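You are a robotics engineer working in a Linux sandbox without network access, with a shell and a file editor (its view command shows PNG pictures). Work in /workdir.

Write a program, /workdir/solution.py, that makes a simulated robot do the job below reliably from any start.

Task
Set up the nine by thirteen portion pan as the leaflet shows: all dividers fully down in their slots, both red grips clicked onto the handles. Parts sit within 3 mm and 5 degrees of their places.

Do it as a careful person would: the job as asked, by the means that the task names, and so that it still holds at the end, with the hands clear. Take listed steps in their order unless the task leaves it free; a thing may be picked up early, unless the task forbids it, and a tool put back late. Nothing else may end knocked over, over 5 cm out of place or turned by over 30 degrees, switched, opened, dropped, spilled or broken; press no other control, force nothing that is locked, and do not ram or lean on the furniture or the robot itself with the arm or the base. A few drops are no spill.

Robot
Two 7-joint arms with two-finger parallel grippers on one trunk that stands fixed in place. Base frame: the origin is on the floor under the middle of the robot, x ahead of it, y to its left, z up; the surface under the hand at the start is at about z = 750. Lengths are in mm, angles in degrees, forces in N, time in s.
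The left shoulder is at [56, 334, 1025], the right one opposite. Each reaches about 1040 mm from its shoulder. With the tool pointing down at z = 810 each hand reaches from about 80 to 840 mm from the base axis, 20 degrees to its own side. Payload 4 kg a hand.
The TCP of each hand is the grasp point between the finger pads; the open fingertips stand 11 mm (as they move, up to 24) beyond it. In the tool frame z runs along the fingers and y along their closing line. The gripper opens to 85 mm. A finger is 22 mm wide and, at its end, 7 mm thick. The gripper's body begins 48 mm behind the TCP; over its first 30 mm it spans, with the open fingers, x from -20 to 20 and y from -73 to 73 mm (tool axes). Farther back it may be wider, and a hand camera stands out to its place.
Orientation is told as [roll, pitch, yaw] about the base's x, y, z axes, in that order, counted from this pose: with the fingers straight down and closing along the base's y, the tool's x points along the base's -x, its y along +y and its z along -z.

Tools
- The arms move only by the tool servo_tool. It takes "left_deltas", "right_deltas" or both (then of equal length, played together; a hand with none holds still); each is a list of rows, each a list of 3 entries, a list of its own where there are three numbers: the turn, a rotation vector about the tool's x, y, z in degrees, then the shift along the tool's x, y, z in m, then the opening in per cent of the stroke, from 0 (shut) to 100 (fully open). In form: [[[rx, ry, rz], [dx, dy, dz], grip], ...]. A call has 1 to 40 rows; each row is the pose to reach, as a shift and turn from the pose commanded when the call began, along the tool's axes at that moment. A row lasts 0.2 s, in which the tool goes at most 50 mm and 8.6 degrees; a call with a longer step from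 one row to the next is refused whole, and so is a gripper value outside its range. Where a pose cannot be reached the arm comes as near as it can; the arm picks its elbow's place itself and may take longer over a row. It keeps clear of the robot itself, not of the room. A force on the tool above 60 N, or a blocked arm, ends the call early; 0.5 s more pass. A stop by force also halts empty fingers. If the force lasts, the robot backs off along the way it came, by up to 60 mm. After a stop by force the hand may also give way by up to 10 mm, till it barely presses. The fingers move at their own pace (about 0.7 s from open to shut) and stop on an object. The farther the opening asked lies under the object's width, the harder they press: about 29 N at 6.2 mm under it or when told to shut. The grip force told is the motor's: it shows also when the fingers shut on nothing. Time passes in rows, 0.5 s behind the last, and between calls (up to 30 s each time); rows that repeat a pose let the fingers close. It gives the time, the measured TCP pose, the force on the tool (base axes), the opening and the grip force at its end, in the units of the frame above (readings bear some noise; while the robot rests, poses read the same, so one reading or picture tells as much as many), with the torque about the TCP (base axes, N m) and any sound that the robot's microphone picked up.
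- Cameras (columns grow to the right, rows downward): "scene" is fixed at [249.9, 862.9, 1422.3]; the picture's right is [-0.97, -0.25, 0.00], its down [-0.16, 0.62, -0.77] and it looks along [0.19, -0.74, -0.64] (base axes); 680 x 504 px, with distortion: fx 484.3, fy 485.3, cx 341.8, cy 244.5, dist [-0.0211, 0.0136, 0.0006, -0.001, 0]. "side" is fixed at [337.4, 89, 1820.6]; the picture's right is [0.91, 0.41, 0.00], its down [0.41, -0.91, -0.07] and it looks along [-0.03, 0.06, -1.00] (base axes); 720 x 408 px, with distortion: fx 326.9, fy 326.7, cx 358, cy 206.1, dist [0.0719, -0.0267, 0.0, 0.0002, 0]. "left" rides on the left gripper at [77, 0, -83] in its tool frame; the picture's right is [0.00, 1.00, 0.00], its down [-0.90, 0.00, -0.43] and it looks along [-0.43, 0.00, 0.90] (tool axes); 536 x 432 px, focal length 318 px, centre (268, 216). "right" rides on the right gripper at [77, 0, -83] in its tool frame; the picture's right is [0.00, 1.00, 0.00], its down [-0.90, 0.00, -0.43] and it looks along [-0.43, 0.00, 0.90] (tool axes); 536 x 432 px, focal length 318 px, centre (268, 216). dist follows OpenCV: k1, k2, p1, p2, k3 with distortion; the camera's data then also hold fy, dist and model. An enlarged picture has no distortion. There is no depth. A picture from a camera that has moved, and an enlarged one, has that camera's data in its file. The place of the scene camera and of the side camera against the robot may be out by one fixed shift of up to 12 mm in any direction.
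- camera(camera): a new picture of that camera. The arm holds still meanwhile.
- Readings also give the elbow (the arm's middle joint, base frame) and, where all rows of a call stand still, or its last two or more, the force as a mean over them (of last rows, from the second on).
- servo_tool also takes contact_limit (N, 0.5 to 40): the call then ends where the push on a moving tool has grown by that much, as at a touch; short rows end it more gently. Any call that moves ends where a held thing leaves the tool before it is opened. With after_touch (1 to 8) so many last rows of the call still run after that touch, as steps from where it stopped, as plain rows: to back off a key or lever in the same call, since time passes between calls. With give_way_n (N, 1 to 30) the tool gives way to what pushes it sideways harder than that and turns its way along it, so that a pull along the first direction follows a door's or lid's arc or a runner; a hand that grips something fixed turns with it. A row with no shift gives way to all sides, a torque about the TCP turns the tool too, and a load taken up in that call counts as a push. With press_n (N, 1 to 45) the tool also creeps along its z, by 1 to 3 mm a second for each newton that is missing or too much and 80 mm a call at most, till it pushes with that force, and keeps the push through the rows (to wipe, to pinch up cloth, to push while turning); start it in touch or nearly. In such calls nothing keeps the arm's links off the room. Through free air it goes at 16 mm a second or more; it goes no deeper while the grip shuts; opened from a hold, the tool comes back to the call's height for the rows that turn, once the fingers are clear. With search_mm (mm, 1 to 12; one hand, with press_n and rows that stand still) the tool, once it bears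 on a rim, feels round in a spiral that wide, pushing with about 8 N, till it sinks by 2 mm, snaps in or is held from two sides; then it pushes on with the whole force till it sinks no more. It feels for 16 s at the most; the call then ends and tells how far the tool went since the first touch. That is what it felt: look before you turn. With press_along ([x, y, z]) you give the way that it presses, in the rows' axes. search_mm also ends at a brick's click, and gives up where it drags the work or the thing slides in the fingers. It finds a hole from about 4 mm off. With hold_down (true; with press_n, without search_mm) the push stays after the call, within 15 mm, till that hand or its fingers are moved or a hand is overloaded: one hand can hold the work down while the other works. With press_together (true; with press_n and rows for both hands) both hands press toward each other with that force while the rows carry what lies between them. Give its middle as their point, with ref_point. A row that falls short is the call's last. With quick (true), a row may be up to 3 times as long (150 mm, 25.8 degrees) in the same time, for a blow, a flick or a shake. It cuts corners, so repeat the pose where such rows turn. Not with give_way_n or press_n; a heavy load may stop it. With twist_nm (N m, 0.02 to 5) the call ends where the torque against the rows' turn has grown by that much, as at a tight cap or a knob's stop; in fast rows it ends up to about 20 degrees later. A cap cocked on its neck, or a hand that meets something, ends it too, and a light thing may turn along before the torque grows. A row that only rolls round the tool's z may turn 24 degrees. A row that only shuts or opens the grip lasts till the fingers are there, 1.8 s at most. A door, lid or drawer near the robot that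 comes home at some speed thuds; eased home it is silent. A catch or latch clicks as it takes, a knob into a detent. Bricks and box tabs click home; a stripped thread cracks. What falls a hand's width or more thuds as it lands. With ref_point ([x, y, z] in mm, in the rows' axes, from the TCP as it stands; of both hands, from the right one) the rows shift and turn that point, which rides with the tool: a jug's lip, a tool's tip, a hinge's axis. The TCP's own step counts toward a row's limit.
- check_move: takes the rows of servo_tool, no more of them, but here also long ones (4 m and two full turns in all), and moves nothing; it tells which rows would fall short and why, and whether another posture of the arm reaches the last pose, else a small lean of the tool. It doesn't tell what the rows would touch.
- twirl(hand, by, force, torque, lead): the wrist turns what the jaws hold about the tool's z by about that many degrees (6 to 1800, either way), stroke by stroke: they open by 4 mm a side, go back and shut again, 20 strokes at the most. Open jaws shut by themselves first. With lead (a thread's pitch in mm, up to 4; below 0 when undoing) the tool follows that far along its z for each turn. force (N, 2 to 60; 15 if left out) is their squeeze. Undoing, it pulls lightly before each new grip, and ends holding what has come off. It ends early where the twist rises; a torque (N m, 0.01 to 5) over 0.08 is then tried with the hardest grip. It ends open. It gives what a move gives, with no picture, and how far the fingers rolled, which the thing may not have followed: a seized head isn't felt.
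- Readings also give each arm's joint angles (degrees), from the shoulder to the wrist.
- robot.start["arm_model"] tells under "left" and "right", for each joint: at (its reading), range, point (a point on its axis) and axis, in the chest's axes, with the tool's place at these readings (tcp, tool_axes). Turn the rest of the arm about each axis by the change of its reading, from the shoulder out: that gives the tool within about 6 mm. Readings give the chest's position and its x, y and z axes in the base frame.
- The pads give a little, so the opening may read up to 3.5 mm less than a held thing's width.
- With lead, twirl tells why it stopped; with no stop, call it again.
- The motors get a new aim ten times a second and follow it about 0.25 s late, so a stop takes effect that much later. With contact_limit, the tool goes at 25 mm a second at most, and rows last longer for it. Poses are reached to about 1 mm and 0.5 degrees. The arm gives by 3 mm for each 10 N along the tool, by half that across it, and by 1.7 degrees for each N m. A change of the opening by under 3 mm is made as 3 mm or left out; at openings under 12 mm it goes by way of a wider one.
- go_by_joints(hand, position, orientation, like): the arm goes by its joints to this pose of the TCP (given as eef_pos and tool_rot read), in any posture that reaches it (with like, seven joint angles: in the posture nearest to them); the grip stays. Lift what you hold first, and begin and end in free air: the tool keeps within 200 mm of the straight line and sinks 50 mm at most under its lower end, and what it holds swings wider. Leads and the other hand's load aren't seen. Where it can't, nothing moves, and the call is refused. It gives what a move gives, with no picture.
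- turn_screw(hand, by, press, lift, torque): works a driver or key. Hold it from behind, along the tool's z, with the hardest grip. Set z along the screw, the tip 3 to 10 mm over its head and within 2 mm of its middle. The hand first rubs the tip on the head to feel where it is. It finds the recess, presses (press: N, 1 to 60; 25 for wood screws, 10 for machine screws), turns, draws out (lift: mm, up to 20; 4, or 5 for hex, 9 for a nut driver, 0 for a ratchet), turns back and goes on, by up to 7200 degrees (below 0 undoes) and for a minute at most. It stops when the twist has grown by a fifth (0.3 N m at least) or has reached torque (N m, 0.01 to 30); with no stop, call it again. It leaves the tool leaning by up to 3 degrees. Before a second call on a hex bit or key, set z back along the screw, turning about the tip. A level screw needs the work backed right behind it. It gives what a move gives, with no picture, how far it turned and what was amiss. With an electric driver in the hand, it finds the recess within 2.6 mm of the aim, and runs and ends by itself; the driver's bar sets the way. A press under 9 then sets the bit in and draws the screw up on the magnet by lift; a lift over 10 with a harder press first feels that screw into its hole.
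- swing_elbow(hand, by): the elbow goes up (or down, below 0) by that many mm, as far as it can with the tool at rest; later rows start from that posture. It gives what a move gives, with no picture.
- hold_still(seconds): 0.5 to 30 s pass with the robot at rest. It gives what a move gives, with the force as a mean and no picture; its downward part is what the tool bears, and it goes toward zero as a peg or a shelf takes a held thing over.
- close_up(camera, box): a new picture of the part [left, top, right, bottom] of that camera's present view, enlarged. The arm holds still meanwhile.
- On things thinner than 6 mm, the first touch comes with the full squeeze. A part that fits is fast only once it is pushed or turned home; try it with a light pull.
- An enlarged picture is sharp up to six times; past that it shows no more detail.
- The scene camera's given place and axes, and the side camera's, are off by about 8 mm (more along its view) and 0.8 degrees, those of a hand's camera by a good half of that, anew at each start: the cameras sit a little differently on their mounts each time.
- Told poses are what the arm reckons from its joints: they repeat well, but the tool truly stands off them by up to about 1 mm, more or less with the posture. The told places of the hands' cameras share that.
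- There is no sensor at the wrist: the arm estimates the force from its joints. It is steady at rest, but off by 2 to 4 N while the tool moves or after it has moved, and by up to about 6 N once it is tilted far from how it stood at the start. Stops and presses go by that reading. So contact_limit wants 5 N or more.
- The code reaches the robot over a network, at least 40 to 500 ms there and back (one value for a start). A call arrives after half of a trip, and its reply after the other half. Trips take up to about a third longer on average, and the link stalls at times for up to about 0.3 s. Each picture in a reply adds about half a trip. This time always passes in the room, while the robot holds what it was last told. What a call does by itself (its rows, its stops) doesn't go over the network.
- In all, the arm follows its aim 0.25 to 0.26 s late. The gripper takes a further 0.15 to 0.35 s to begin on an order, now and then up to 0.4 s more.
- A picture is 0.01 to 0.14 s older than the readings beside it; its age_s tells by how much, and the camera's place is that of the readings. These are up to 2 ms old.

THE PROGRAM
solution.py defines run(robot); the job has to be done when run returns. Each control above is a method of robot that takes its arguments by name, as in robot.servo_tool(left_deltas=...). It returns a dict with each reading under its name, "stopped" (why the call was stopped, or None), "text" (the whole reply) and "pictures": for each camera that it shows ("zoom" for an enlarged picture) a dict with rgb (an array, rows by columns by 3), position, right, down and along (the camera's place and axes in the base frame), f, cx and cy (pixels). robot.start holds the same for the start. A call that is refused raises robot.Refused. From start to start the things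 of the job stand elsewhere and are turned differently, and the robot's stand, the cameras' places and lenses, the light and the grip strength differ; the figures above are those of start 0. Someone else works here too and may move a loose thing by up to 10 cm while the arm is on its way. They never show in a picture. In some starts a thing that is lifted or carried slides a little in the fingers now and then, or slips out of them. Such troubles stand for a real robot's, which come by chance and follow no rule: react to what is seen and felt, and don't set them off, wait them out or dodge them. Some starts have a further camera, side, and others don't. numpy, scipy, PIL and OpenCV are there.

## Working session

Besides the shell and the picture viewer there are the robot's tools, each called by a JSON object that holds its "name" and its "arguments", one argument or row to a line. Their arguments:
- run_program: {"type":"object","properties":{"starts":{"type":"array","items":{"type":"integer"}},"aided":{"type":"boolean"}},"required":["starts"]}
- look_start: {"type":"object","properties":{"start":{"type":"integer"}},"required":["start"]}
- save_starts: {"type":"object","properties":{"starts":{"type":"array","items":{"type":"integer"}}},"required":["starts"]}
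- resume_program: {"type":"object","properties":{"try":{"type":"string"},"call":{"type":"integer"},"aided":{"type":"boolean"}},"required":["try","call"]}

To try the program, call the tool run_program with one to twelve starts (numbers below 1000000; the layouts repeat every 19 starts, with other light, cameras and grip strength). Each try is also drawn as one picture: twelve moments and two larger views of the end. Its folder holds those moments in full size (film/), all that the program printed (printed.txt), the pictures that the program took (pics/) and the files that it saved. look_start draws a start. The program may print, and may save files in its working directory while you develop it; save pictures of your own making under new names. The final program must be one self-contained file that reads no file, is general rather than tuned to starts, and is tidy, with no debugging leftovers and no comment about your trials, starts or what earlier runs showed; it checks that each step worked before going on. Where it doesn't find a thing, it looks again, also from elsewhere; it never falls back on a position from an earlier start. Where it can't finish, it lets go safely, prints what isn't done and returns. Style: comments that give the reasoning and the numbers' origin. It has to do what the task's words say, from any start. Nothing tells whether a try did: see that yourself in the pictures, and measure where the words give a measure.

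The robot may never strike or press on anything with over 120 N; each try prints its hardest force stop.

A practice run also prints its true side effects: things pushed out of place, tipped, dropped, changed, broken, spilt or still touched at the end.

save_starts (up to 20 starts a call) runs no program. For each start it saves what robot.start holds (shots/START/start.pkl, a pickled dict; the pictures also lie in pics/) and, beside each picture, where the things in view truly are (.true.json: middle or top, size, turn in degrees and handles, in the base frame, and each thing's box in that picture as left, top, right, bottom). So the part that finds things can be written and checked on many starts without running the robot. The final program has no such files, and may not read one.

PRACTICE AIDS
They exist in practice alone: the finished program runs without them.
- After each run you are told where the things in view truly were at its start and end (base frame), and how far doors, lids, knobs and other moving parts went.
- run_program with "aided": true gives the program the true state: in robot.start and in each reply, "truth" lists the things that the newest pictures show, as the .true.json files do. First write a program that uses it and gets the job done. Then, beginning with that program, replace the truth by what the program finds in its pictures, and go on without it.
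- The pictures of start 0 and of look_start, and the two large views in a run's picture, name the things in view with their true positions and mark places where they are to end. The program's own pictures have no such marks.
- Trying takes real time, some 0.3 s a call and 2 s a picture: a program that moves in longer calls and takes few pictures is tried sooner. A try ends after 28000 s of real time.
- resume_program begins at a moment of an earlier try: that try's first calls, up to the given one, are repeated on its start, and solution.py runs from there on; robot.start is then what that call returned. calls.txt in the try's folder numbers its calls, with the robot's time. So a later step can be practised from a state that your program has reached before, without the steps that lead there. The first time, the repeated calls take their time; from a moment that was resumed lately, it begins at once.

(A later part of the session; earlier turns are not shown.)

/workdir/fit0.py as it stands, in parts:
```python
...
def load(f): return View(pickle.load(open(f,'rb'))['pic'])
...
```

```bash
cd /workdir && cat fit0.py && cat e3.py && sed -n '/^def run/,$p' aid1.py
```

```text
import numpy as np, cv2, pickle, glob
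from scipy.spatial.transform import Rotation as Rot
from scipy.ndimage import map_coordinates, gaussian_filter1d
from scipy.optimize import least_squares
class View:
    def __init__(s,pic):
        s.rgb=pic['rgb']; s.c=np.array(pic['position']); s.A=np.array([pic['right'],pic['down'],pic['along']]); s.f=pic['f']; s.cx=pic['cx']; s.cy=pic['cy']
    def cam(s,m):
        return s.c+s.A.T@m[:3], Rot.from_rotvec(m[3:6],degrees=True).as_matrix()@s.A
    def proj(s,P,m):
        c,A=s.cam(m); q=(np.asarray(P)-c)@A.T
        return np.stack([s.cx+s.f*q[...,0]/q[...,2], s.cy+s.f*q[...,1]/q[...,2]],-1), q[...,2]
    def ray(s,uv,m):
        c,A=s.cam(m); return c, np.array([(uv[0]-s.cx)/s.f,(uv[1]-s.cy)/s.f,1])@A
def load(f): return View(pickle.load(open(f,'rb'))['pic'])
def rz(a): return Rot.from_euler('z',a,degrees=True).as_matrix()
def rim(hx,hy):
    P=[];N=[]
    for sg in (-1,1):
        for t in np.arange(-150,151,6.): P.append([sg*hx,t,0]);N.append([sg,0,0])
        for t in np.arange(-102,103,6.): P.append([t,sg*hy,0]);N.append([0,sg,0])
    return np.array(P),np.array(N,float)
def world(P,q): return P@rz(q[3]).T+q[:3]
def measure(v,m,q,hx,hy,rng,off=0.0):
    P,N=rim(hx,hy); W=world(P,q); T=np.cross([0,0,1],N)@rz(q[3]).T
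    uv,d=v.proj(W,m); t=v.proj(W+T,m)[0]-uv; t/=np.linalg.norm(t,axis=1)[:,None]
    n=np.stack([t[:,1],-t[:,0]],1); o=v.proj(W+N@rz(q[3]).T,m)[0]-uv; n*=np.sign((n*o).sum(1))[:,None]
    img=v.rgb.astype(np.float32); F=img[...,0]-img[...,2]
    s=np.arange(-rng-3,rng+3.01,.25); al=np.arange(-2,3)
    X=uv[:,None,None]+s[None,:,None,None]*n[:,None,None]+al[None,None,:,None]*t[:,None,None]
    pr=map_coordinates(F,[X[...,1]+off,X[...,0]+off],order=1,cval=np.nan).mean(2)
    g=gaussian_filter1d(pr,3,axis=1,order=1)[:,12:-12]*4; s=s[12:-12]
    ok=np.isfinite(g).all(1); g=np.nan_to_num(g); k=g.argmax(1); st=g.max(1); ok&=(st>4)&(k>0)&(k<len(s)-1)
    k=np.clip(k,1,len(s)-2); i=np.arange(len(k)); a,b,c=g[i,k-1],g[i,k],g[i,k+1]
    e=s[k]+.25*.5*(a-c)/np.minimum(a-2*b+c,-1e-6)
    return ok,uv+e[:,None]*n,n
if __name__=='__main__':
  V=[load(f) for f in sorted(glob.glob('runs/003_start0/cal*.pkl'))]
  for off in (0,-0.5):
    x=np.r_[np.zeros(6),448,162,814.5,1,117.3,168,np.zeros(6*len(V))]
    for rng in (12,8,4,2,2):
        M=[measure(v,x[:6]+x[12+6*i:18+6*i],x[6:10],x[10],x[11],rng,off) for i,v in enumerate(V)]
        def res(x,split=False):
            P=world(rim(x[10],x[11])[0],x[6:10])
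            r=[((v.proj(P,x[:6]+x[12+6*i:18+6*i])[0]-p)*n).sum(1)[ok] for i,(v,(ok,p,n)) in enumerate(zip(V,M))]
            if split: return r
            return np.concatenate(r+[x[12:]*np.tile([1,1,1,5,5,5],len(V))*1.0])
        x=least_squares(res,x,loss='soft_l1',f_scale=.3,max_nfev=15).x
    np.set_printoptions(precision=2,suppress=True,linewidth=150)
    print(off,x[:12]); print(x[12:].reshape(-1,6)); print([ (len(r),round(float(np.median(abs(r))),2)) for r in res(x,True)])
  np.save('cal0.npy',x)
def home(h,p,R,yaw):
    w=np.array(p)-310*R[:,2]-[60,330*h.side,1025]; az=np.degrees(np.arctan2(w[1],w[0]))
    like=[-az*h.side,20,0,90,0,70,180+h.side*(az-yaw)]
    o=h.r.go_by_joints(hand=h.name,position=list(p),orientation=list(Rot.from_matrix(R@R0).as_euler('xyz',degrees=True)),like=like)
    h.read(o); h.p,h.R=np.array(p,float),R; print('home',o['text'].replace('\n','|'))
def run(robot):
    L,Rr=Hand(robot,'left'),Hand(robot,'right')
    T=robot.start['truth']
    pan=np.array(find(T,'portion pan')[0]['centre'])
    shorts=sorted([np.array(t['centre']) for t in find(T,'short divider')],key=lambda c:-c[1])
    home(L,[430,470,1050],pose(180),180); home(Rr,[430,-400,1050],pose(180),-180)
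    h=Rr
    print(robot.check_move(right_deltas=[[[0,0,0],[0.6,0,0],100]])['text'])
    o=robot.check_move(right_deltas=[[[0,0,0],[0.1,0,0],100]]); print({k:v for k,v in o.items() if k!='truth'})
    # fingertip reach by opening
    for w in (0,16,30,46,56,66,85):
        h.move([530,-160,800],pose(180),w/.85,hold=4,tag='w%d'%w)
        h.move([530,-160,770 if w<70 else 764],step=1,contact_limit=6,tag='touch',contact=True)
        h.move(h.mp-UP*2,hold=3,tag='push',contact=True)
        h.move([530,-160,800])
    # small corrections
    for k in range(3):
        P=np.array([480+10*k,-100,900.]); R=pose(181+k)
        h.move(P,R,19,hold=0,tag='aim')
        h.move(hold=2,tag='wait')
        for j in range(2):
            h.p,h.R=h.mp,h.mR; h.move(P,R,hold=2,tag='corr')
    A=np.r_[shorts[0][:2],818]
    h.move(A+UP*60,pose(181),19); h.move(A,step=15); h.move(g=0); h.move(A+UP*100)
    B=np.array([430,100,850.]); h.move(B+UP*70,pose(181)); h.move(B,Rot.from_euler('x',15,degrees=True).as_matrix()@pose(181),step=15); h.move(B-UP*25,step=10); h.move(g=100,hold=5); h.move(B+UP*100,pose(181)); h.shot('flat')
    t=min(find(h.truth,'short divider'),key=lambda t:np.linalg.norm(t['centre']-B)); print(t)
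    c=np.array(t['centre']); yaw=t['yaw']%180; yaw=yaw+180 if yaw<90 else yaw
    A=np.r_[c[:2],795]-unit(yaw)*40
    h.move(A+UP*40,pose(yaw),56/.85,hold=2); h.move(A,step=15)
    h.move(A-UP*20,step=1,contact_limit=6,tag='touch',contact=True)
    h.move(hold=2,press_n=5,tag='press'); h.move(g=0,hold=6,press_n=5,tag='shut'); h.shot('pinch')
    h.move(h.p+UP*100,step=15,tag='lift'); h.shot('lifted'); print(min(find(h.truth,'short divider'),key=lambda t:np.linalg.norm(t['centre']-h.mp)))
    # hand-over: right leans 45 towards +y, left leans 45 towards -y
    M=np.array([450,0,960.]); RA=Rot.from_euler('x',45,degrees=True).as_matrix()@pose(180)
    h.move(M,RA,tag='offer',hold=2); h.shot('offer'); t=min(find(h.truth,'short divider'),key=lambda t:np.linalg.norm(t['centre']-h.mp)); print(t)
    c=np.array(t['centre'])
    RB=Rot.from_euler('x',-45,degrees=True).as_matrix()@pose(180)
    top=c-RB[:,2]*23
    G=top+[-45-40,0,0]-RB[:,2]*2
    L.move(G-RB[:,2]*150,RB,30,tag='pre'); L.shot('B'); L.move(G-RB[:,2]*40,tag='pre2'); L.shot('B2')
    L.move(G,step=10,contact_limit=8,tag='take'); L.move(g=0,tag='shut',contact=True); L.shot('B3')
    o=robot.camera(camera='scene'); cv2.imwrite('scene.png',o['pictures']['scene']['rgb'][...,::-1])
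    h.move(g=70,contact=True,tag='let'); h.move(h.p-h.R[:,2]*120,tag='back')
    L.move(L.p+UP*20,pose(180),tag='upright'); L.shot('B4'); print(min(find(L.truth,'short divider'),key=lambda t:np.linalg.norm(t['centre']-L.mp)))
def run(robot):
    L,Rr=Hand(robot,'left'),Hand(robot,'right')
    T=robot.start['truth']
    pan=np.array(find(T,'portion pan')[0]['centre'])
    longs=sorted([np.array(t['centre']) for t in find(T,'long divider')],key=lambda c:c[1])
    shorts=sorted([np.array(t['centre']) for t in find(T,'short divider')],key=lambda c:-c[1])
    d=np.mean(longs,0)-np.mean(shorts,0); a=np.degrees(np.arctan2(d[1],d[0])-np.arctan2(618,58.5)); print('yaw',a)
    ex,ey=unit(a),unit(a+90)
    def park(h): h.move([430,470*h.side,1050],pose(180*h.side,0),tag='park')
    for h in (Rr,L):
        h.move([450,400*h.side,1080],pose(90*h.side,0)); park(h)
    for h in (Rr,L):
        sd=h.side
        if h is L: h.view([540,80,1300],180,25,'over')
        h.view([pan[0],pan[1]+50*sd,1130],180*sd,25,'cal'); h.view([pan[0]+50,pan[1]+60*sd,1060],180*sd,10,'cal')
        h.view([pan[0]-30,pan[1]+20*sd,1130],135*sd,25,'cal'); h.view([pan[0]-30,pan[1],1110],90*sd,25,'cal')
        c=np.mean(longs if h is L else shorts,0)
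        h.view([c[0],c[1],1130],180*sd,25,'rack')
        park(h)
    def divider(h,c,slot,yaw0,yaw1,off,name):
        for tilt in (0,5,10,15,20,25):
            if max(h.span(c+UP*120,pose(yaw0,tilt))  ,h.span(slot+UP*120,pose(yaw1,tilt)))<700: break
        print('==',name,h.name,'tilt',tilt)
        Ra,Rb=pose(yaw0,tilt),pose(yaw1,tilt)
        def tcp(top,yaw,R): return top-unit(yaw)*off-UP*22-R[:,2]*24
        A=tcp(np.r_[c[:2],816],yaw0,Ra); B=tcp(np.r_[slot[:2],812],yaw1,Rb)
        h.move(A+UP*110,Ra,100,tag='hover',hold=1); h.shot('hover'); tell(h,name,c)
        h.move(A+UP*40,g=19,tag='pre'); h.move(A,step=15,tag='down',contact_limit=10); h.move(g=0,tag='shut',contact=True)
        h.shot('shut'); tell(h,name,c)
        h.move(A+UP*80,step=15,tag='lift'); h.shot('lift'); tell(h,name,c+UP*80)
        h.move(B+UP*86,Rb,step=30,tag='carry',hold=1); 
        h.move(B+UP*58,step=15,tag='above',hold=1); h.shot('above'); tell(h,name,np.r_[slot[:2],789+58])
        h.move(B+UP*6,step=4,contact_limit=10,tag='in',contact=True)
        h.move(B-UP*5,step=1,contact_limit=10,tag='seat',contact=True)
        h.move(g=19,tag='open',contact=True); h.move(h.p+UP*100,tag='up'); h.move(g=100); h.shot('after'); tell(h,name,np.r_[slot[:2],789]); tell(h,'portion pan',pan)
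    for k in range(3): divider(L,longs[k],pan+ex*57.25*(1-k),180+a,90+a,0,'long divider')
    cur=L
    for k in range(6):
        slot=pan+ey*330/7*(2.5-k)
        h=Rr if Rr.span(slot+UP*120+ex*28,pose(180,20))<700 else L
        if h is not cur: park(cur); cur=h
        divider(h,shorts[k],slot,180+a,180+a,28.6,'short divider')
    park(cur)
    L.view([pan[0]-150,pan[1],1250],180,25,'grips')
    grips=sorted(find(L.truth,'silicone grip'),key=lambda t:-t['centre'][1]); park(L)
    if min(h.span(np.array(t['centre'])+UP*17,pose(0)) for h,t in zip((L,Rr),grips))<265: grips=grips[::-1]
    for h,t in zip((L,Rr),grips):
        c=np.array(t['centre']); y=(t['yaw']+90-90-(-20*h.side))%180+90-20*h.side
        y=t['yaw']+90; y=(y-(180-20*h.side)+90)%180-90+180-20*h.side
        A=np.r_[c[:2],766+22.5]
        h.move(A+UP*110,pose(y),100,tag='hover',hold=1); h.shot('ghover'); tell(h,'silicone grip',c)
        t=min(find(h.truth,'silicone grip') or [t],key=lambda t:np.linalg.norm(t['centre']-c))
        c=np.array(t['centre']); y=t['yaw']+90; y=(y-(180-20*h.side)+90)%180-90+180-20*h.side; A=np.r_[c[:2],766+22.5]
        h.move(A+UP*40,pose(y),g=45); h.move(A,step=15,contact_limit=10,tag='down'); h.move(g=0,tag='shut',contact=True); h.shot('gshut')
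        h.move(A+UP*90,step=20,tag='lift'); h.shot('glift'); tell(h,'silicone grip',c+UP*90)
        B=pan+ey*200*h.side; B[2]=A[2]+(811.5-762)
        h.move(B+UP*40,pose(180+a),step=30,tag='carry'); h.move(B+UP*8,step=15,tag='above',hold=1); h.shot('gabove'); tell(h,'silicone grip',B-UP*17.5)
        for dz in (-6,-9,-14,-17,-20,-23):
            o=h.move(B+UP*dz,step=1,tag='press',contact=True,hold=2)
            if h.F[2]>25 or 'heard' in o['text']: break
        h.shot('gpress'); tell(h,'silicone grip',B-UP*17.5); tell(h,'portion pan',pan)
        h.move(g=36,contact=True); h.move(h.p+UP*100); h.move(g=100); h.shot('gafter');  tell(h,'silicone grip',B-UP*17.5); tell(h,'portion pan',pan)
        park(h)
    L.view([pan[0],pan[1],1130],180,25,'end')
```

View /workdir/start0/pics/000_scene.png

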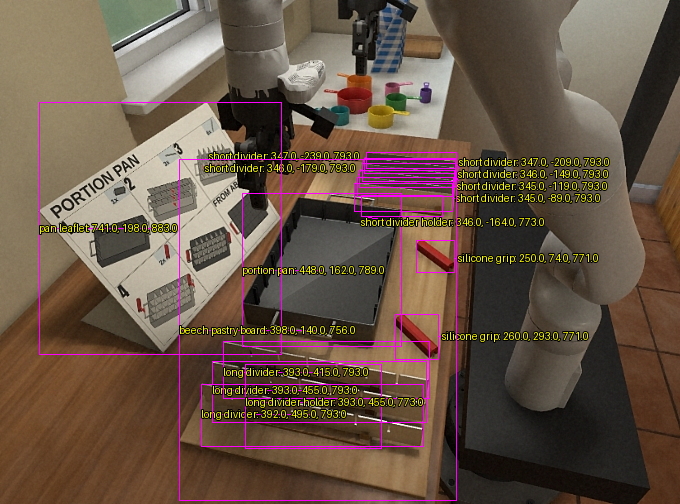

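```bash
cd /workdir && cat mont.py anom.py t1.py && ls runs/004_start0 runs/006_start0 && cat runs/006_start0/log.txt | cut -c1-220 | tail -40
```

```text
import sys,cv2,numpy as np
out=sys.argv[1]; cols=int(sys.argv[2]); W=int(sys.argv[3]); ims=[]
for f in sys.argv[4:]:
    im=cv2.imread(f); h=int(W*0.806)
    sc=min(W/im.shape[1],h/im.shape[0])
    im=cv2.resize(im,None,fx=sc,fy=sc,interpolation=cv2.INTER_AREA if sc<1 else cv2.INTER_CUBIC)
    c=np.zeros((h,W,3),np.uint8); c[:im.shape[0],:im.shape[1]]=im[:h,:W]
    cv2.putText(c,f.split('/')[-1][:-4],(4,14),0,0.5,(0,255,255),1); ims.append(c)
while len(ims)%cols: ims.append(ims[0]*0)
cv2.imwrite(out,np.vstack([np.hstack(ims[i:i+cols]) for i in range(0,len(ims),cols)]))
import sys,re
for d in sys.argv[1:]:
    print('#####',d); L=open(d+'/log.txt').read().split('\n'); cur=''; prev=''
    for l in L:
        l=re.sub(' +',' ',l).replace('stopped in row','row').replace('the force on the tool changed by as much as was asked','CL')
        if l.startswith('=='): cur=l; continue
        bad=False
        if ('RESYNC' in l and ' seat ' not in l) or 'heard' in l or ('row' in l and ' seat ' not in l): bad=True
        if 'truth' in l:
            m=re.search(r'off \[(.*)\] yaw (\S+) tilt (\S+)',l); o=[float(x) for x in m.group(1).split()]
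            if (max(map(abs,o))>2.5 or float(m.group(3))>0) and not ('grip' in l and abs(abs(o[2])-8.5)<1.6 and max(map(abs,o[:2]))<2.5): bad=True; l=' '.join(prev.split()[:3])+l
        else: prev=l
        if bad:
            if cur: print(cur); cur=''
            print(l[:270])
from fit0 import *
np.set_printoptions(precision=2,suppress=True,linewidth=150)
V=[load(f) for f in sorted(glob.glob('runs/003_start0/cal*.pkl'))]; 
x=np.load('cal0.npy')
M=[measure(v,x[:6]+x[12+6*i:18+6*i],x[6:10],x[10],x[11],2,-.5) for i,v in enumerate(V)]
def res(x):
    P=world(rim(x[10],x[11])[0],x[6:10])
    for v in V: v.f=318.1+x[-3]; v.cx=268+x[-2]; v.cy=216+x[-1]
    r=[((v.proj(P,x[:6]+x[12+6*i:18+6*i])[0]-p)*n).sum(1)[ok] for i,(v,(ok,p,n)) in enumerate(zip(V,M)) if i!=2]
    return np.concatenate(r+[x[12:-3]*np.tile([1,1,1,5,5,5],len(V))*1.0])
y=least_squares(res,np.r_[x,0,0,0],loss='soft_l1',f_scale=.3,max_nfev=25).x
print(y[:12],y[-3:])
# orthophotos
def ortho(v,m,q,z,ext,sc):
    xs=np.arange(ext[0],ext[1],1/sc); ys=np.arange(ext[2],ext[3],1/sc)
    Y,X=np.meshgrid(ys,xs); P=np.stack([X,Y,X*0+z-q[2]],-1)
    uv=v.proj(world(P,q),m)[0].astype(np.float32)-.5
    im=cv2.remap(v.rgb,uv[...,0],uv[...,1],cv2.INTER_CUBIC)[...,::-1].copy()
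    return im
for v in V: v.f=318.1; v.cx=268; v.cy=216
q=x[6:10]
ims=[]
for i in (11,10):
    im=ortho(V[i],x[:6]+x[12+6*i:18+6*i],q,806.5,(-125,125,-215,215),4)
    im=(255*(im/255)**.6).astype(np.uint8)
    for k in range(6):
        for sg in (-1,1): cv2.circle(im,(int((215+(k-2.5)*330/7)*4),int((125+sg*111)*4)),2,(0,0,255),-1)
    for k in range(3):
        for sg in (-1,1): cv2.circle(im,(int((215+sg*162)*4),int((125+(k-1)*229/4)*4)),2,(0,0,255),-1)
    for sg in (-1,1):
        for a in (-52,0,52): cv2.circle(im,(int((215+sg*200)*4),int((125+a)*4)),2,(0,0,255),-1)
    ims.append(im)
cv2.imwrite('v/a.png',ims[0])
runs/004_start0:
001_cal.pkl
002_cal.pkl
003_cal.pkl
004_cal.pkl
005_rack.pkl
006_over.pkl
007_cal.pkl
008_cal.pkl
009_cal.pkl
010_cal.pkl
011_rack.pkl
012_hover.pkl
013_shut.pkl
014_lift.pkl
015_above.pkl
016_after.pkl
017_hover.pkl
018_shut.pkl
019_lift.pkl
020_above.pkl
021_after.pkl
022_hover.pkl
023_shut.pkl
024_lift.pkl
025_above.pkl
026_after.pkl
027_hover.pkl
028_shut.pkl
029_lift.pkl
030_above.pkl
031_after.pkl
032_hover.pkl
033_shut.pkl
034_lift.pkl
035_above.pkl
036_after.pkl
037_hover.pkl
038_shut.pkl
039_lift.pkl
040_above.pkl
041_after.pkl
042_hover.pkl
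043_shut.pkl
044_lift.pkl
045_above.pkl
046_after.pkl
047_hover.pkl
048_shut.pkl
049_lift.pkl
050_above.pkl
051_after.pkl
052_hover.pkl
053_shut.pkl
054_lift.pkl
055_above.pkl
056_after.pkl
057_grips.pkl
058_ghover.pkl
059_gshut.pkl
060_glift.pkl
061_gabove.pkl
062_gpress.pkl
063_gafter.pkl
064_ghover.pkl
065_gshut.pkl
066_glift.pkl
067_gabove.pkl
068_gpress.pkl
069_gafter.pkl
070_end.pkl
calls.txt
film
film.png
pics
printed.txt
solution.py

runs/006_start0:
001_flat.pkl
002_pinch.pkl
003_lifted.pkl
004_offer.pkl
005_B.pkl
006_B2.pkl
007_B3.pkl
008_B4.pkl
calls.txt
film
film.png
log.txt
pics
printed.txt
scene.png
solution.py
  80.7 r            [ 530. -160.  800.] e [-0.1  0.7 -0.5] [0. 0. 0.] F [-1.3 -2.3  1.3] w 84.8 0.0 q [ 15  43  -8  94   8  44 -26]  
  82.1 r aim        [ 480. -100.  900.] e [0.1 0.7 0.1] [-0.1 -0.1 -0.2] F [ 0.2 -0.6  0.3] w 16.3 0.0 q [ 23  32  -9  92   6  56 -33]  
  83.4 r wait       [ 480. -100.  900.] e [ 0.4  0.7 -0.3] [-0.1  0.1 -0.2] F [-0.3 -1.1  0.5] w 16.3 0.0 q [ 23  32  -9  92   6  56 -33]  
  84.6 r corr       [ 480. -100.  900.] e [-0.3 -0.7 -0.2] [-0.1 -0.   0.3] F [-0.5 -0.6  0.4] w 16.3 0.1 q [ 22  32  -9  92   6  56 -32]  
  85.9 r corr       [ 480. -100.  900.] e [ 0.4  0.6 -0.4] [ 0.4  0.2 -0.2] F [-1.4 -2.2  1.6] w 16.3 0.1 q [ 22  32  -9  92   5  56 -32]  
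  86.7 r aim        [ 490. -100.  900.] e [0.1 0.6 0.6] [ 0.4  0.2 -0.1] F [-0.2 -0.2 -0.2] w 16.3 0.0 q [ 22  33 -10  90   6  57 -31]  
  88.0 r wait       [ 490. -100.  900.] e [ 0.4 -0.1  0.7] [ 0.4  0.1 -0.1] F [ 0.3 -0.2  0.3] w 16.3 0.0 q [ 22  33 -10  91   6  57 -31]  
  89.2 r corr       [ 490. -100.  900.] e [ 0.4  0.1 -0.5] [-0.1 -0.  -0.1] F [-0.2 -0.4  0.4] w 16.3 0.1 q [ 22  33  -9  90   6  57 -31]  
  90.4 r corr       [ 490. -100.  900.] e [-0.9 -0.2 -0.2] [-0.1 -0.  -0.1] F [ 0.1  0.2 -0.1] w 16.3 0.0 q [ 22  33  -9  91   6  57 -31]  
  91.2 r aim        [ 500. -100.  900.] e [-0.8  0.1  0. ] [-0.1  0.1 -0.1] F [-1.2 -2.2  1. ] w 16.3 0.0 q [ 22  34 -10  89   6  58 -30]  
  92.5 r wait       [ 500. -100.  900.] e [-0.9  0.1  0.2] [-0.1 -0.  -0.1] F [-1.3 -2.3  0.9] w 16.3 0.0 q [ 22  34  -9  89   6  58 -30]  
  93.7 r corr       [ 500. -100.  900.] e [0.  0.5 0.2] [-0.1 -0.  -0.1] F [-1.7 -2.7  1.1] w 16.3 0.0 q [ 22  34  -9  89   6  58 -30]  
  94.9 r corr       [ 500. -100.  900.] e [ 0.1 -0.6 -0.7] [-0.1 -0.   0.4] F [-0.7 -2.4  0.8] w 16.3 0.1 q [ 21  34 -10  89   6  58 -29]  
  96.4 r            [345. -89. 878.] e [ 0.2 -0.7 -0.3] [ 0.  -0.3  0.3] F [ 1.2 -1.6 -0.6] w 16.3 0.1 q [ 32  22 -10 115   6  43 -45]  
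  97.8 r            [345. -89. 818.] e [-0.1 -0.9 -0.1] [-0.1 -0.   0.4] F [-2.8  0.5  2.3] w 16.3 0.1 q [ 34  30  -8 118   8  33 -46]  
  99.0 r            [345. -89. 818.] e [-0.1 -0.7  0.1] [ 0.  -0.1  0.3] F [-2.9  1.2  2.2] w 2.0 22.6 q [ 34  30  -8 118   8  33 -46]  
 100.3 r            [345. -89. 918.] e [-0.4 -1.6 -0.3] [-0.1 -0.   0.3] F [-1.9 -2.4 -0.9] w 2.0 22.2 q [ 32  18 -11 111   4  51 -43]  
 102.2 r            [430. 100. 920.] e [-0.7 -0.2  0.2] [-0.1 -0.1  0.3] F [-0.3 -2.7 -0.7] w 2.0 22.9 q [ 44  41  -9  70   7  69 -52]  
 103.9 r            [430. 100. 850.] e [ 0.  -0.5  2.3] [0.3 0.5 0.1] F [ 0.1 -2.4  2.7] w 2.0 23.2 q [ 32  41 -18  90   0  40 -44]  
 105.1 r  RESYNC    [430. 100. 825.] e [ 1.   1.6 15.8] [ 0.8 -0.3 -0.2] F [-2.9 -6.7 23.1] w 2.0 23.0 q [ 33  42 -17  91   0  37 -44]  
 108.3 r            [431.  101.6 840.8] e [ 0.2  0.  -0.4] [0.1 0.2 0.1] F [-0.1 -2.2 -0.3] w 85.2 0.0 q [ 32  42 -17  91   0  38 -44]  
 109.8 r  RESYNC    [430. 100. 950.] e [ -1.2  -1.2 -15.8] [-0.4  0.4  0.6] F [-1.4 -3.1 -0.9] w 85.2 0.1 q [ 44  41 -10  68   7  72 -52]  
{'name': 'short divider', 'centre': [425.0, 98.0, 795.0], 'size': [227.0, 2.0, 46.0], 'yaw': 3.0, 'tilt': 91, 'foot_top_z': [766.0, 823.0]}
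 111.7 r            [464.9 100.1 835. ] e [ 0.6 -0.2 -0.1] [-0.1 -0.   0. ] F [-0.6  0.1  1.4] w 55.9 0.2 q [ 42  50  -9  70   8  61 -49]  
 112.9 r            [464.9 100.1 795. ] e [ 0.4 -0.4  0.3] [-0.1 -0.   0. ] F [-0.7 -0.7  0.6] w 55.9 0.0 q [ 42  53  -8  72   8  56 -49]  
 116.4 r touch RESYNC [464.9 100.1 775. ] e [ 0.8 -0.5 10.7] [-0.1 -0.   0. ] F [-3.  -1.5  1.2] w 55.9 0.1 q [ 42  53  -8  72   8  55 -49] stopped in row 15 (right hand): the force on the tool changed by as much as was 
 117.7 r press RESYNC [465.7  99.6 785.7] e [ 0.   0.3 -0.1] [0. 0. 0.] F [-4.  -2.4  5.2] w 56.4 0.7 q [ 42  53  -8  72   8  55 -49]  
 120.5 r shut RESYNC [465.7  99.9 785.6] e [0.3 0.9 2.3] [ 0.1 -0.3  0. ] F [-3.1 -2.3  5. ] w 45.6 28.7 q [ 43  53  -8  72   8  55 -49]  
 122.7 r lift RESYNC [466.  100.8 887.9] e [-0.2 -0.6 -5.3] [-0.3  0.1 -0. ] F [-0.7 -1.4 -0.5] w 45.6 28.5 q [ 43  47  -8  67   7  67 -48]  
{'name': 'short divider', 'centre': [425.0, 98.0, 889.0], 'size': [227.0, 2.0, 46.0], 'yaw': 3.0, 'tilt': 90, 'foot_top_z': [861.0, 918.0]}
 125.2 r offer      [450.   0. 960.] e [0.3 0.1 0.1] [ 0.1  0.2 -0.1] F [ 1.6 -2.5 -0.6] w 45.6 29.0 q [-17  35 -48 108 -32  32   4]  
{'name': 'short divider', 'centre': [410.0, -5.0, 965.0], 'size': [227.0, 2.0, 46.0], 'yaw': 10.0, 'tilt': 136, 'foot_top_z': [928.0, 1002.0]}
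 128.1 l pre        [ 325.   118.7 1088.7] e [-1.9 -0.7 -0.9] [ 0.2 -0.  -0.3] F [-1.9 -0.9  0.1] w 25.2 0.0 q [-18  -2 -16 118 -48  74  21]  
 129.7 l pre2       [ 325.   41. 1011.] e [-2.2  0.3 -0.6] [ 0.   0.1 -0.3] F [-0.8 -0.2  0. ] w 25.2 0.2 q [ -8   7 -25 126 -57  50  24]  
 132.2 l take RESYNC [325.   12.7 982.7] e [-2.1  7.3  6.3] [ 0.   0.  -0.3] F [-1.6 -1.2 -0.2] w 25.2 0.1 q [ -4  11 -27 128 -62  42  27] stopped in row 4 (left hand): the force on the tool changed by as much as was ask
 133.4 l shut       [322.9  20.  989. ] e [0. 0. 0.] [ 0.1 -0.   0. ] F [-1.7 -1.2 -0.1] w 0.0 21.2 q [ -4  11 -27 128 -62  42  26]  
 135.1 r let        [450.   0. 960.] e [ 1.7 -2.4 -2. ] [ 0.3 -0.7  0.9] F [ 0.1 -2.7  2. ] w 59.7 0.1 q [-17  36 -48 108 -31  32   5]  ['heard: thud']
 136.4 r back RESYNC [ 450.   -84.9 1044.9] e [ 2.2 -3.4 -2.2] [ 0.2 -0.9  0.8] F [ 0.6 -1.7 -1.6] w 59.7 0.1 q [-33  25 -50 103 -32  53   6]  
 138.6 l upright    [ 322.9   20.  1009. ] e [1.1 0.3 0. ] [ 0.1 -0.3  0.3] F [ 1.  -1.6 -0.6] w 0.0 21.2 q [ 43  16  -8  95   3  69 -52]  
{'name': 'short divider', 'centre': [377.0, 35.0, 803.0], 'size': [227.0, 2.0, 46.0], 'yaw': 7.0, 'tilt': 88, 'foot_top_z': [766.0, 841.0]}
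```

```bash
cd /workdir && cat > pk.py <<'E'
import sys,cv2,numpy as np,pickle
out=sys.argv[1]; cols=int(sys.argv[2]); W=int(sys.argv[3]); ims=[]
for f in sys.argv[4:]:
    if f.endswith('.pkl'): im=pickle.load(open(f,'rb'))['pic']['rgb'][...,::-1].copy()
    else: im=cv2.imread(f)
    h=int(W*0.806)
    sc=min(W/im.shape[1],h/im.shape[0])
    im=cv2.resize(im,None,fx=sc,fy=sc,interpolation=cv2.INTER_AREA if sc<1 else cv2.INTER_CUBIC)
    c=np.zeros((h,W,3),np.uint8); c[:im.shape[0],:im.shape[1]]=im[:h,:W]
    cv2.putText(c,'/'.join(f.split('/')[-2:])[:-4][-34:],(4,14),0,0.5,(0,255,255),1); ims.append(c)
while len(ims)%cols: ims.append(ims[0]*0)
cv2.imwrite(out,np.vstack([np.hstack(ims[i:i+cols]) for i in range(0,len(ims),cols)]))
E
python pk.py v/a.png 3 536 runs/004_start0/{006_over,005_rack,011_rack,012_hover,015_above,026_after,030_above,056_after,070_end}.pkl; python pk.py v/b.png 3 536 runs/006_start0/00[1-7]*.pkl runs/006_start0/scene.png
```

```text
(no output)
```

View /workdir/v/a.png

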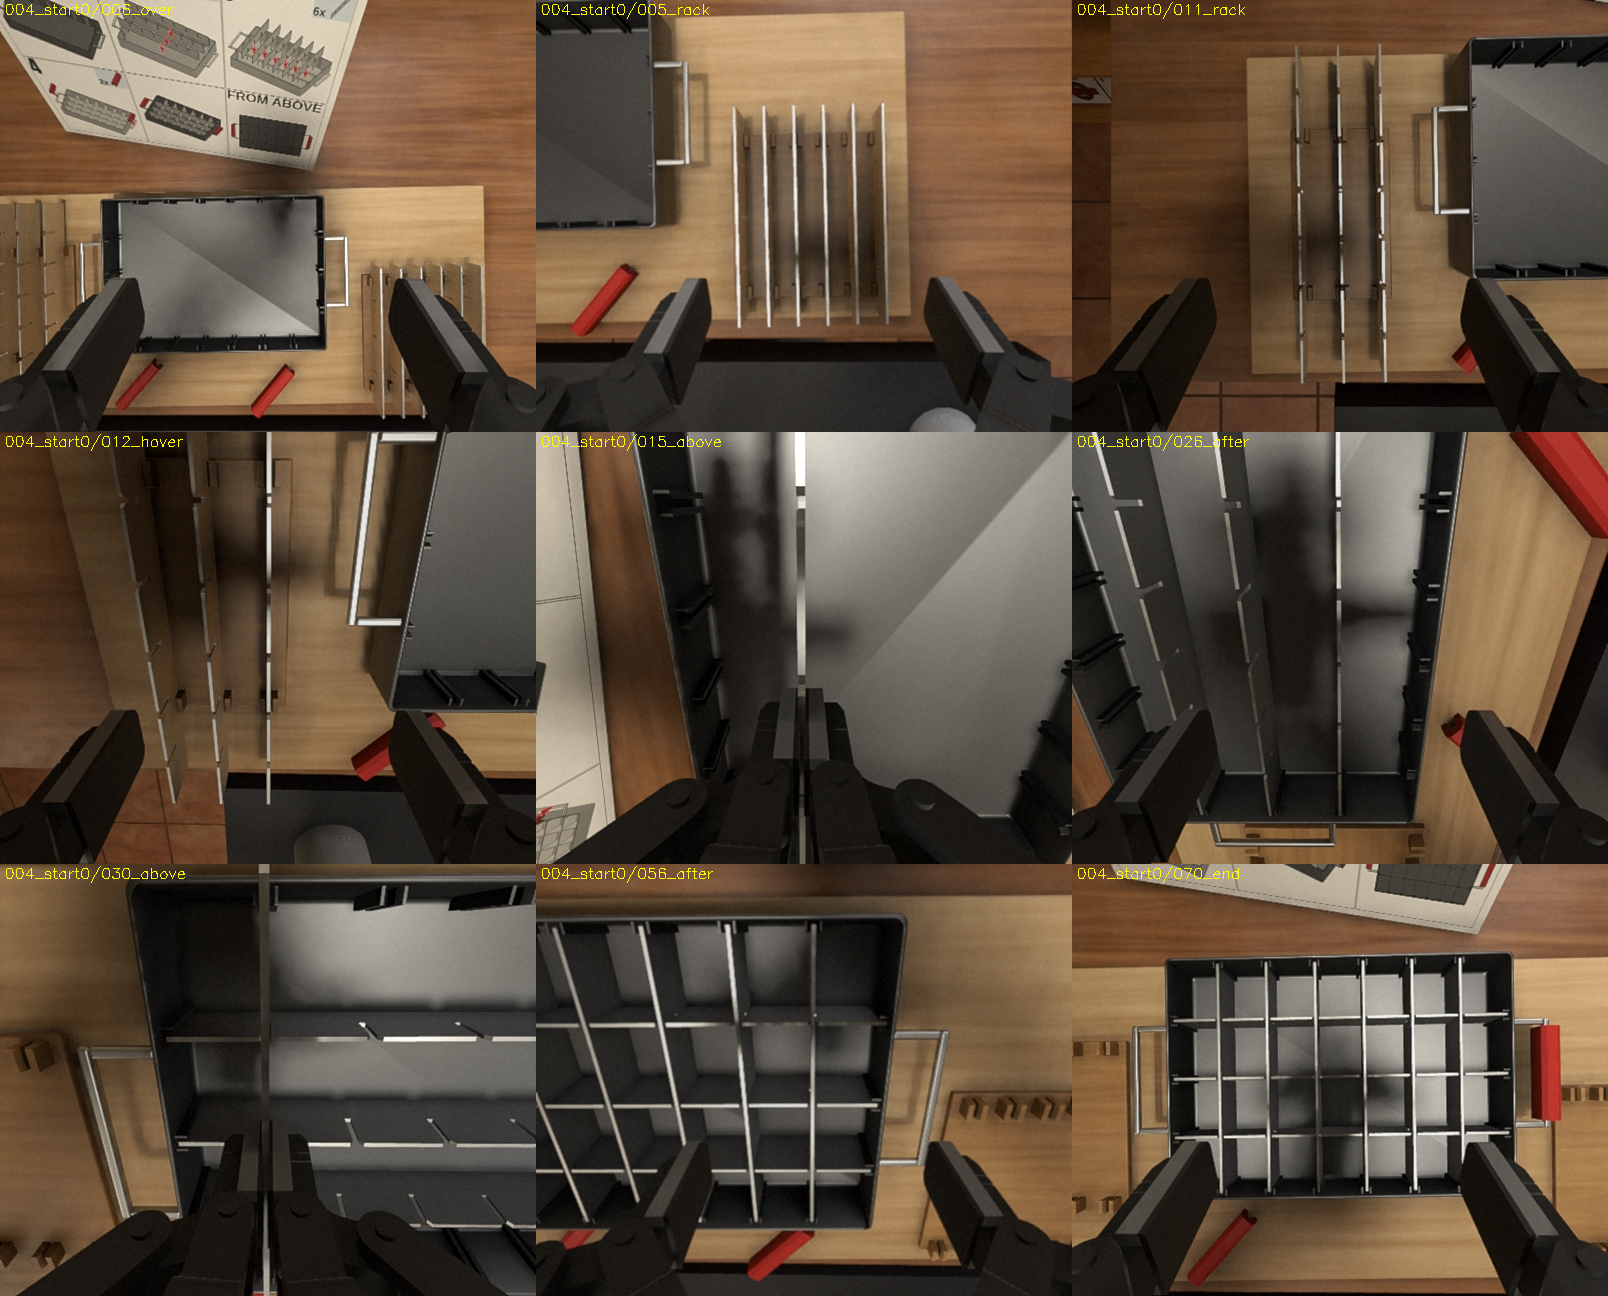

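View /workdir/v/b.png

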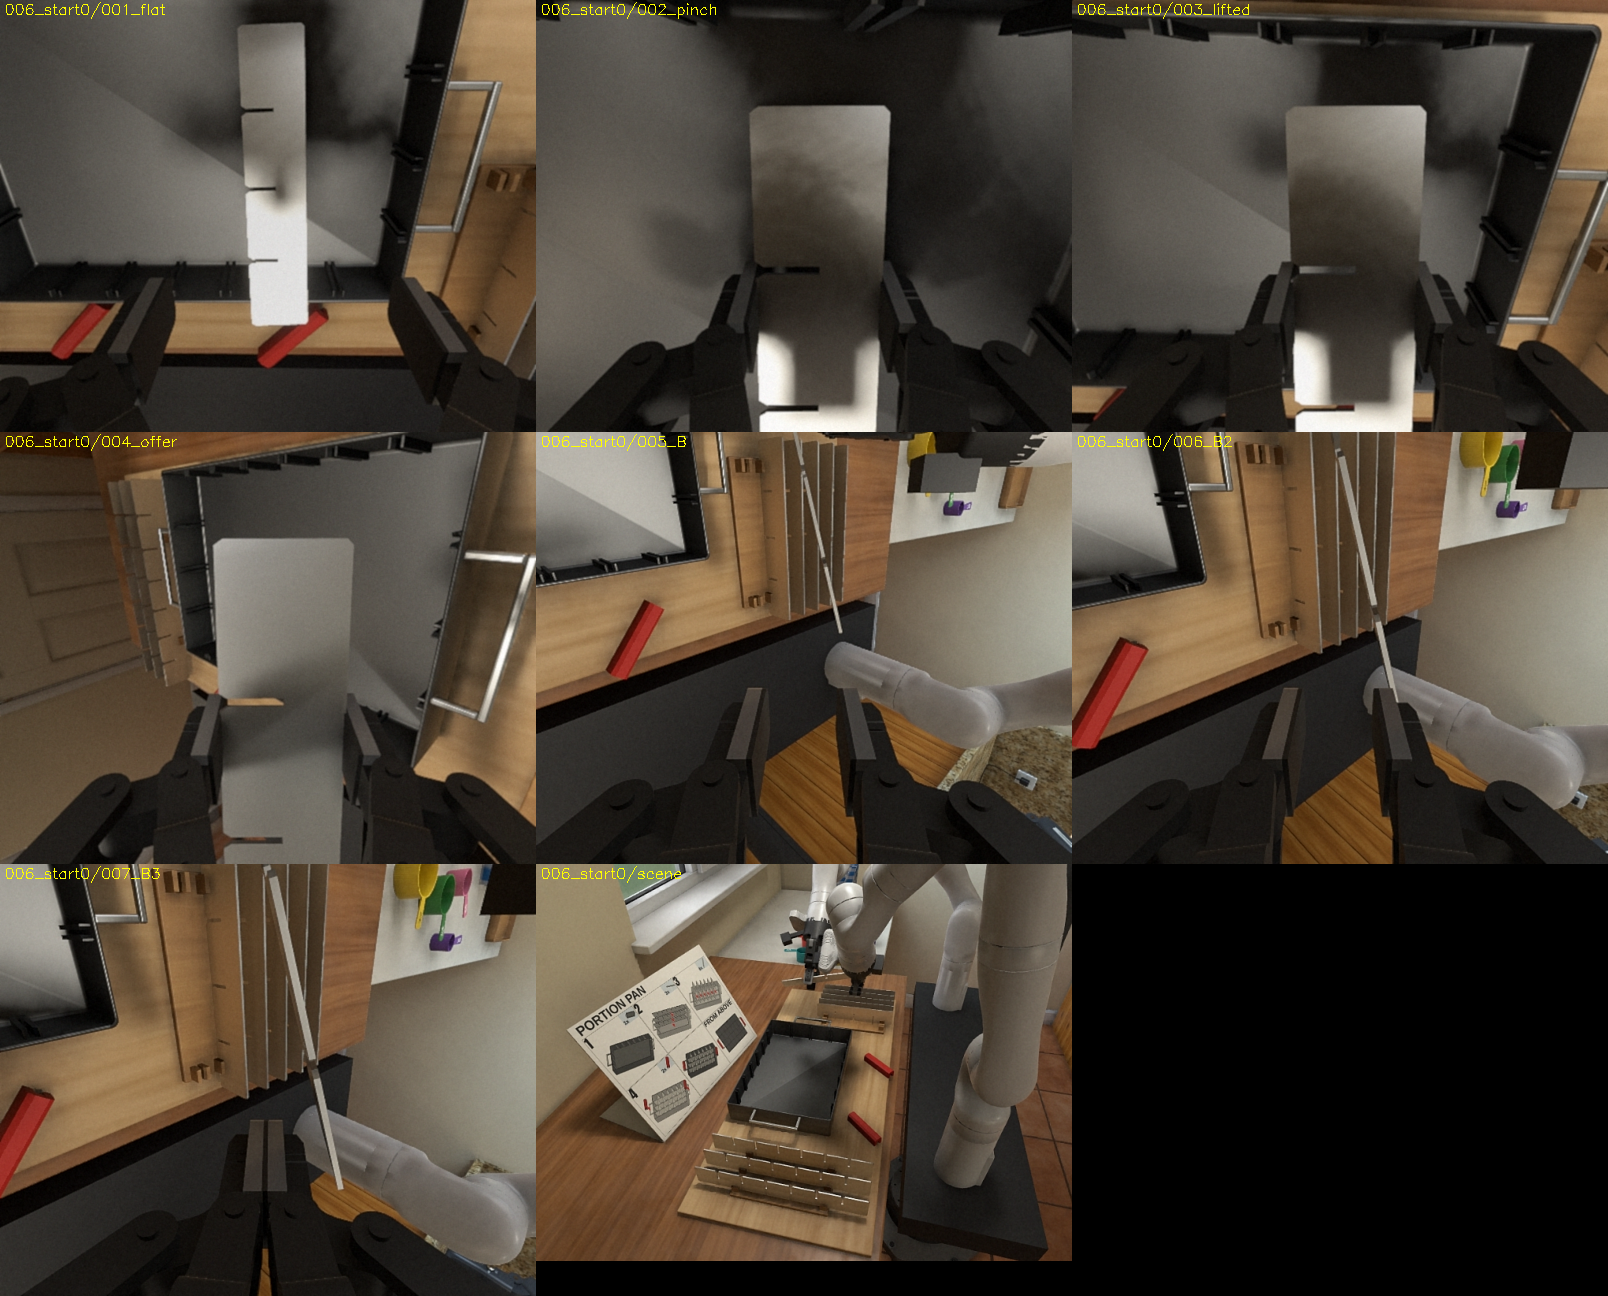

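```bash
cd /workdir && python pk.py v/a.png 4 450 runs/005_start{1,2,3,8,13,16}/*_rack.pkl
```

```text
(no output)
```

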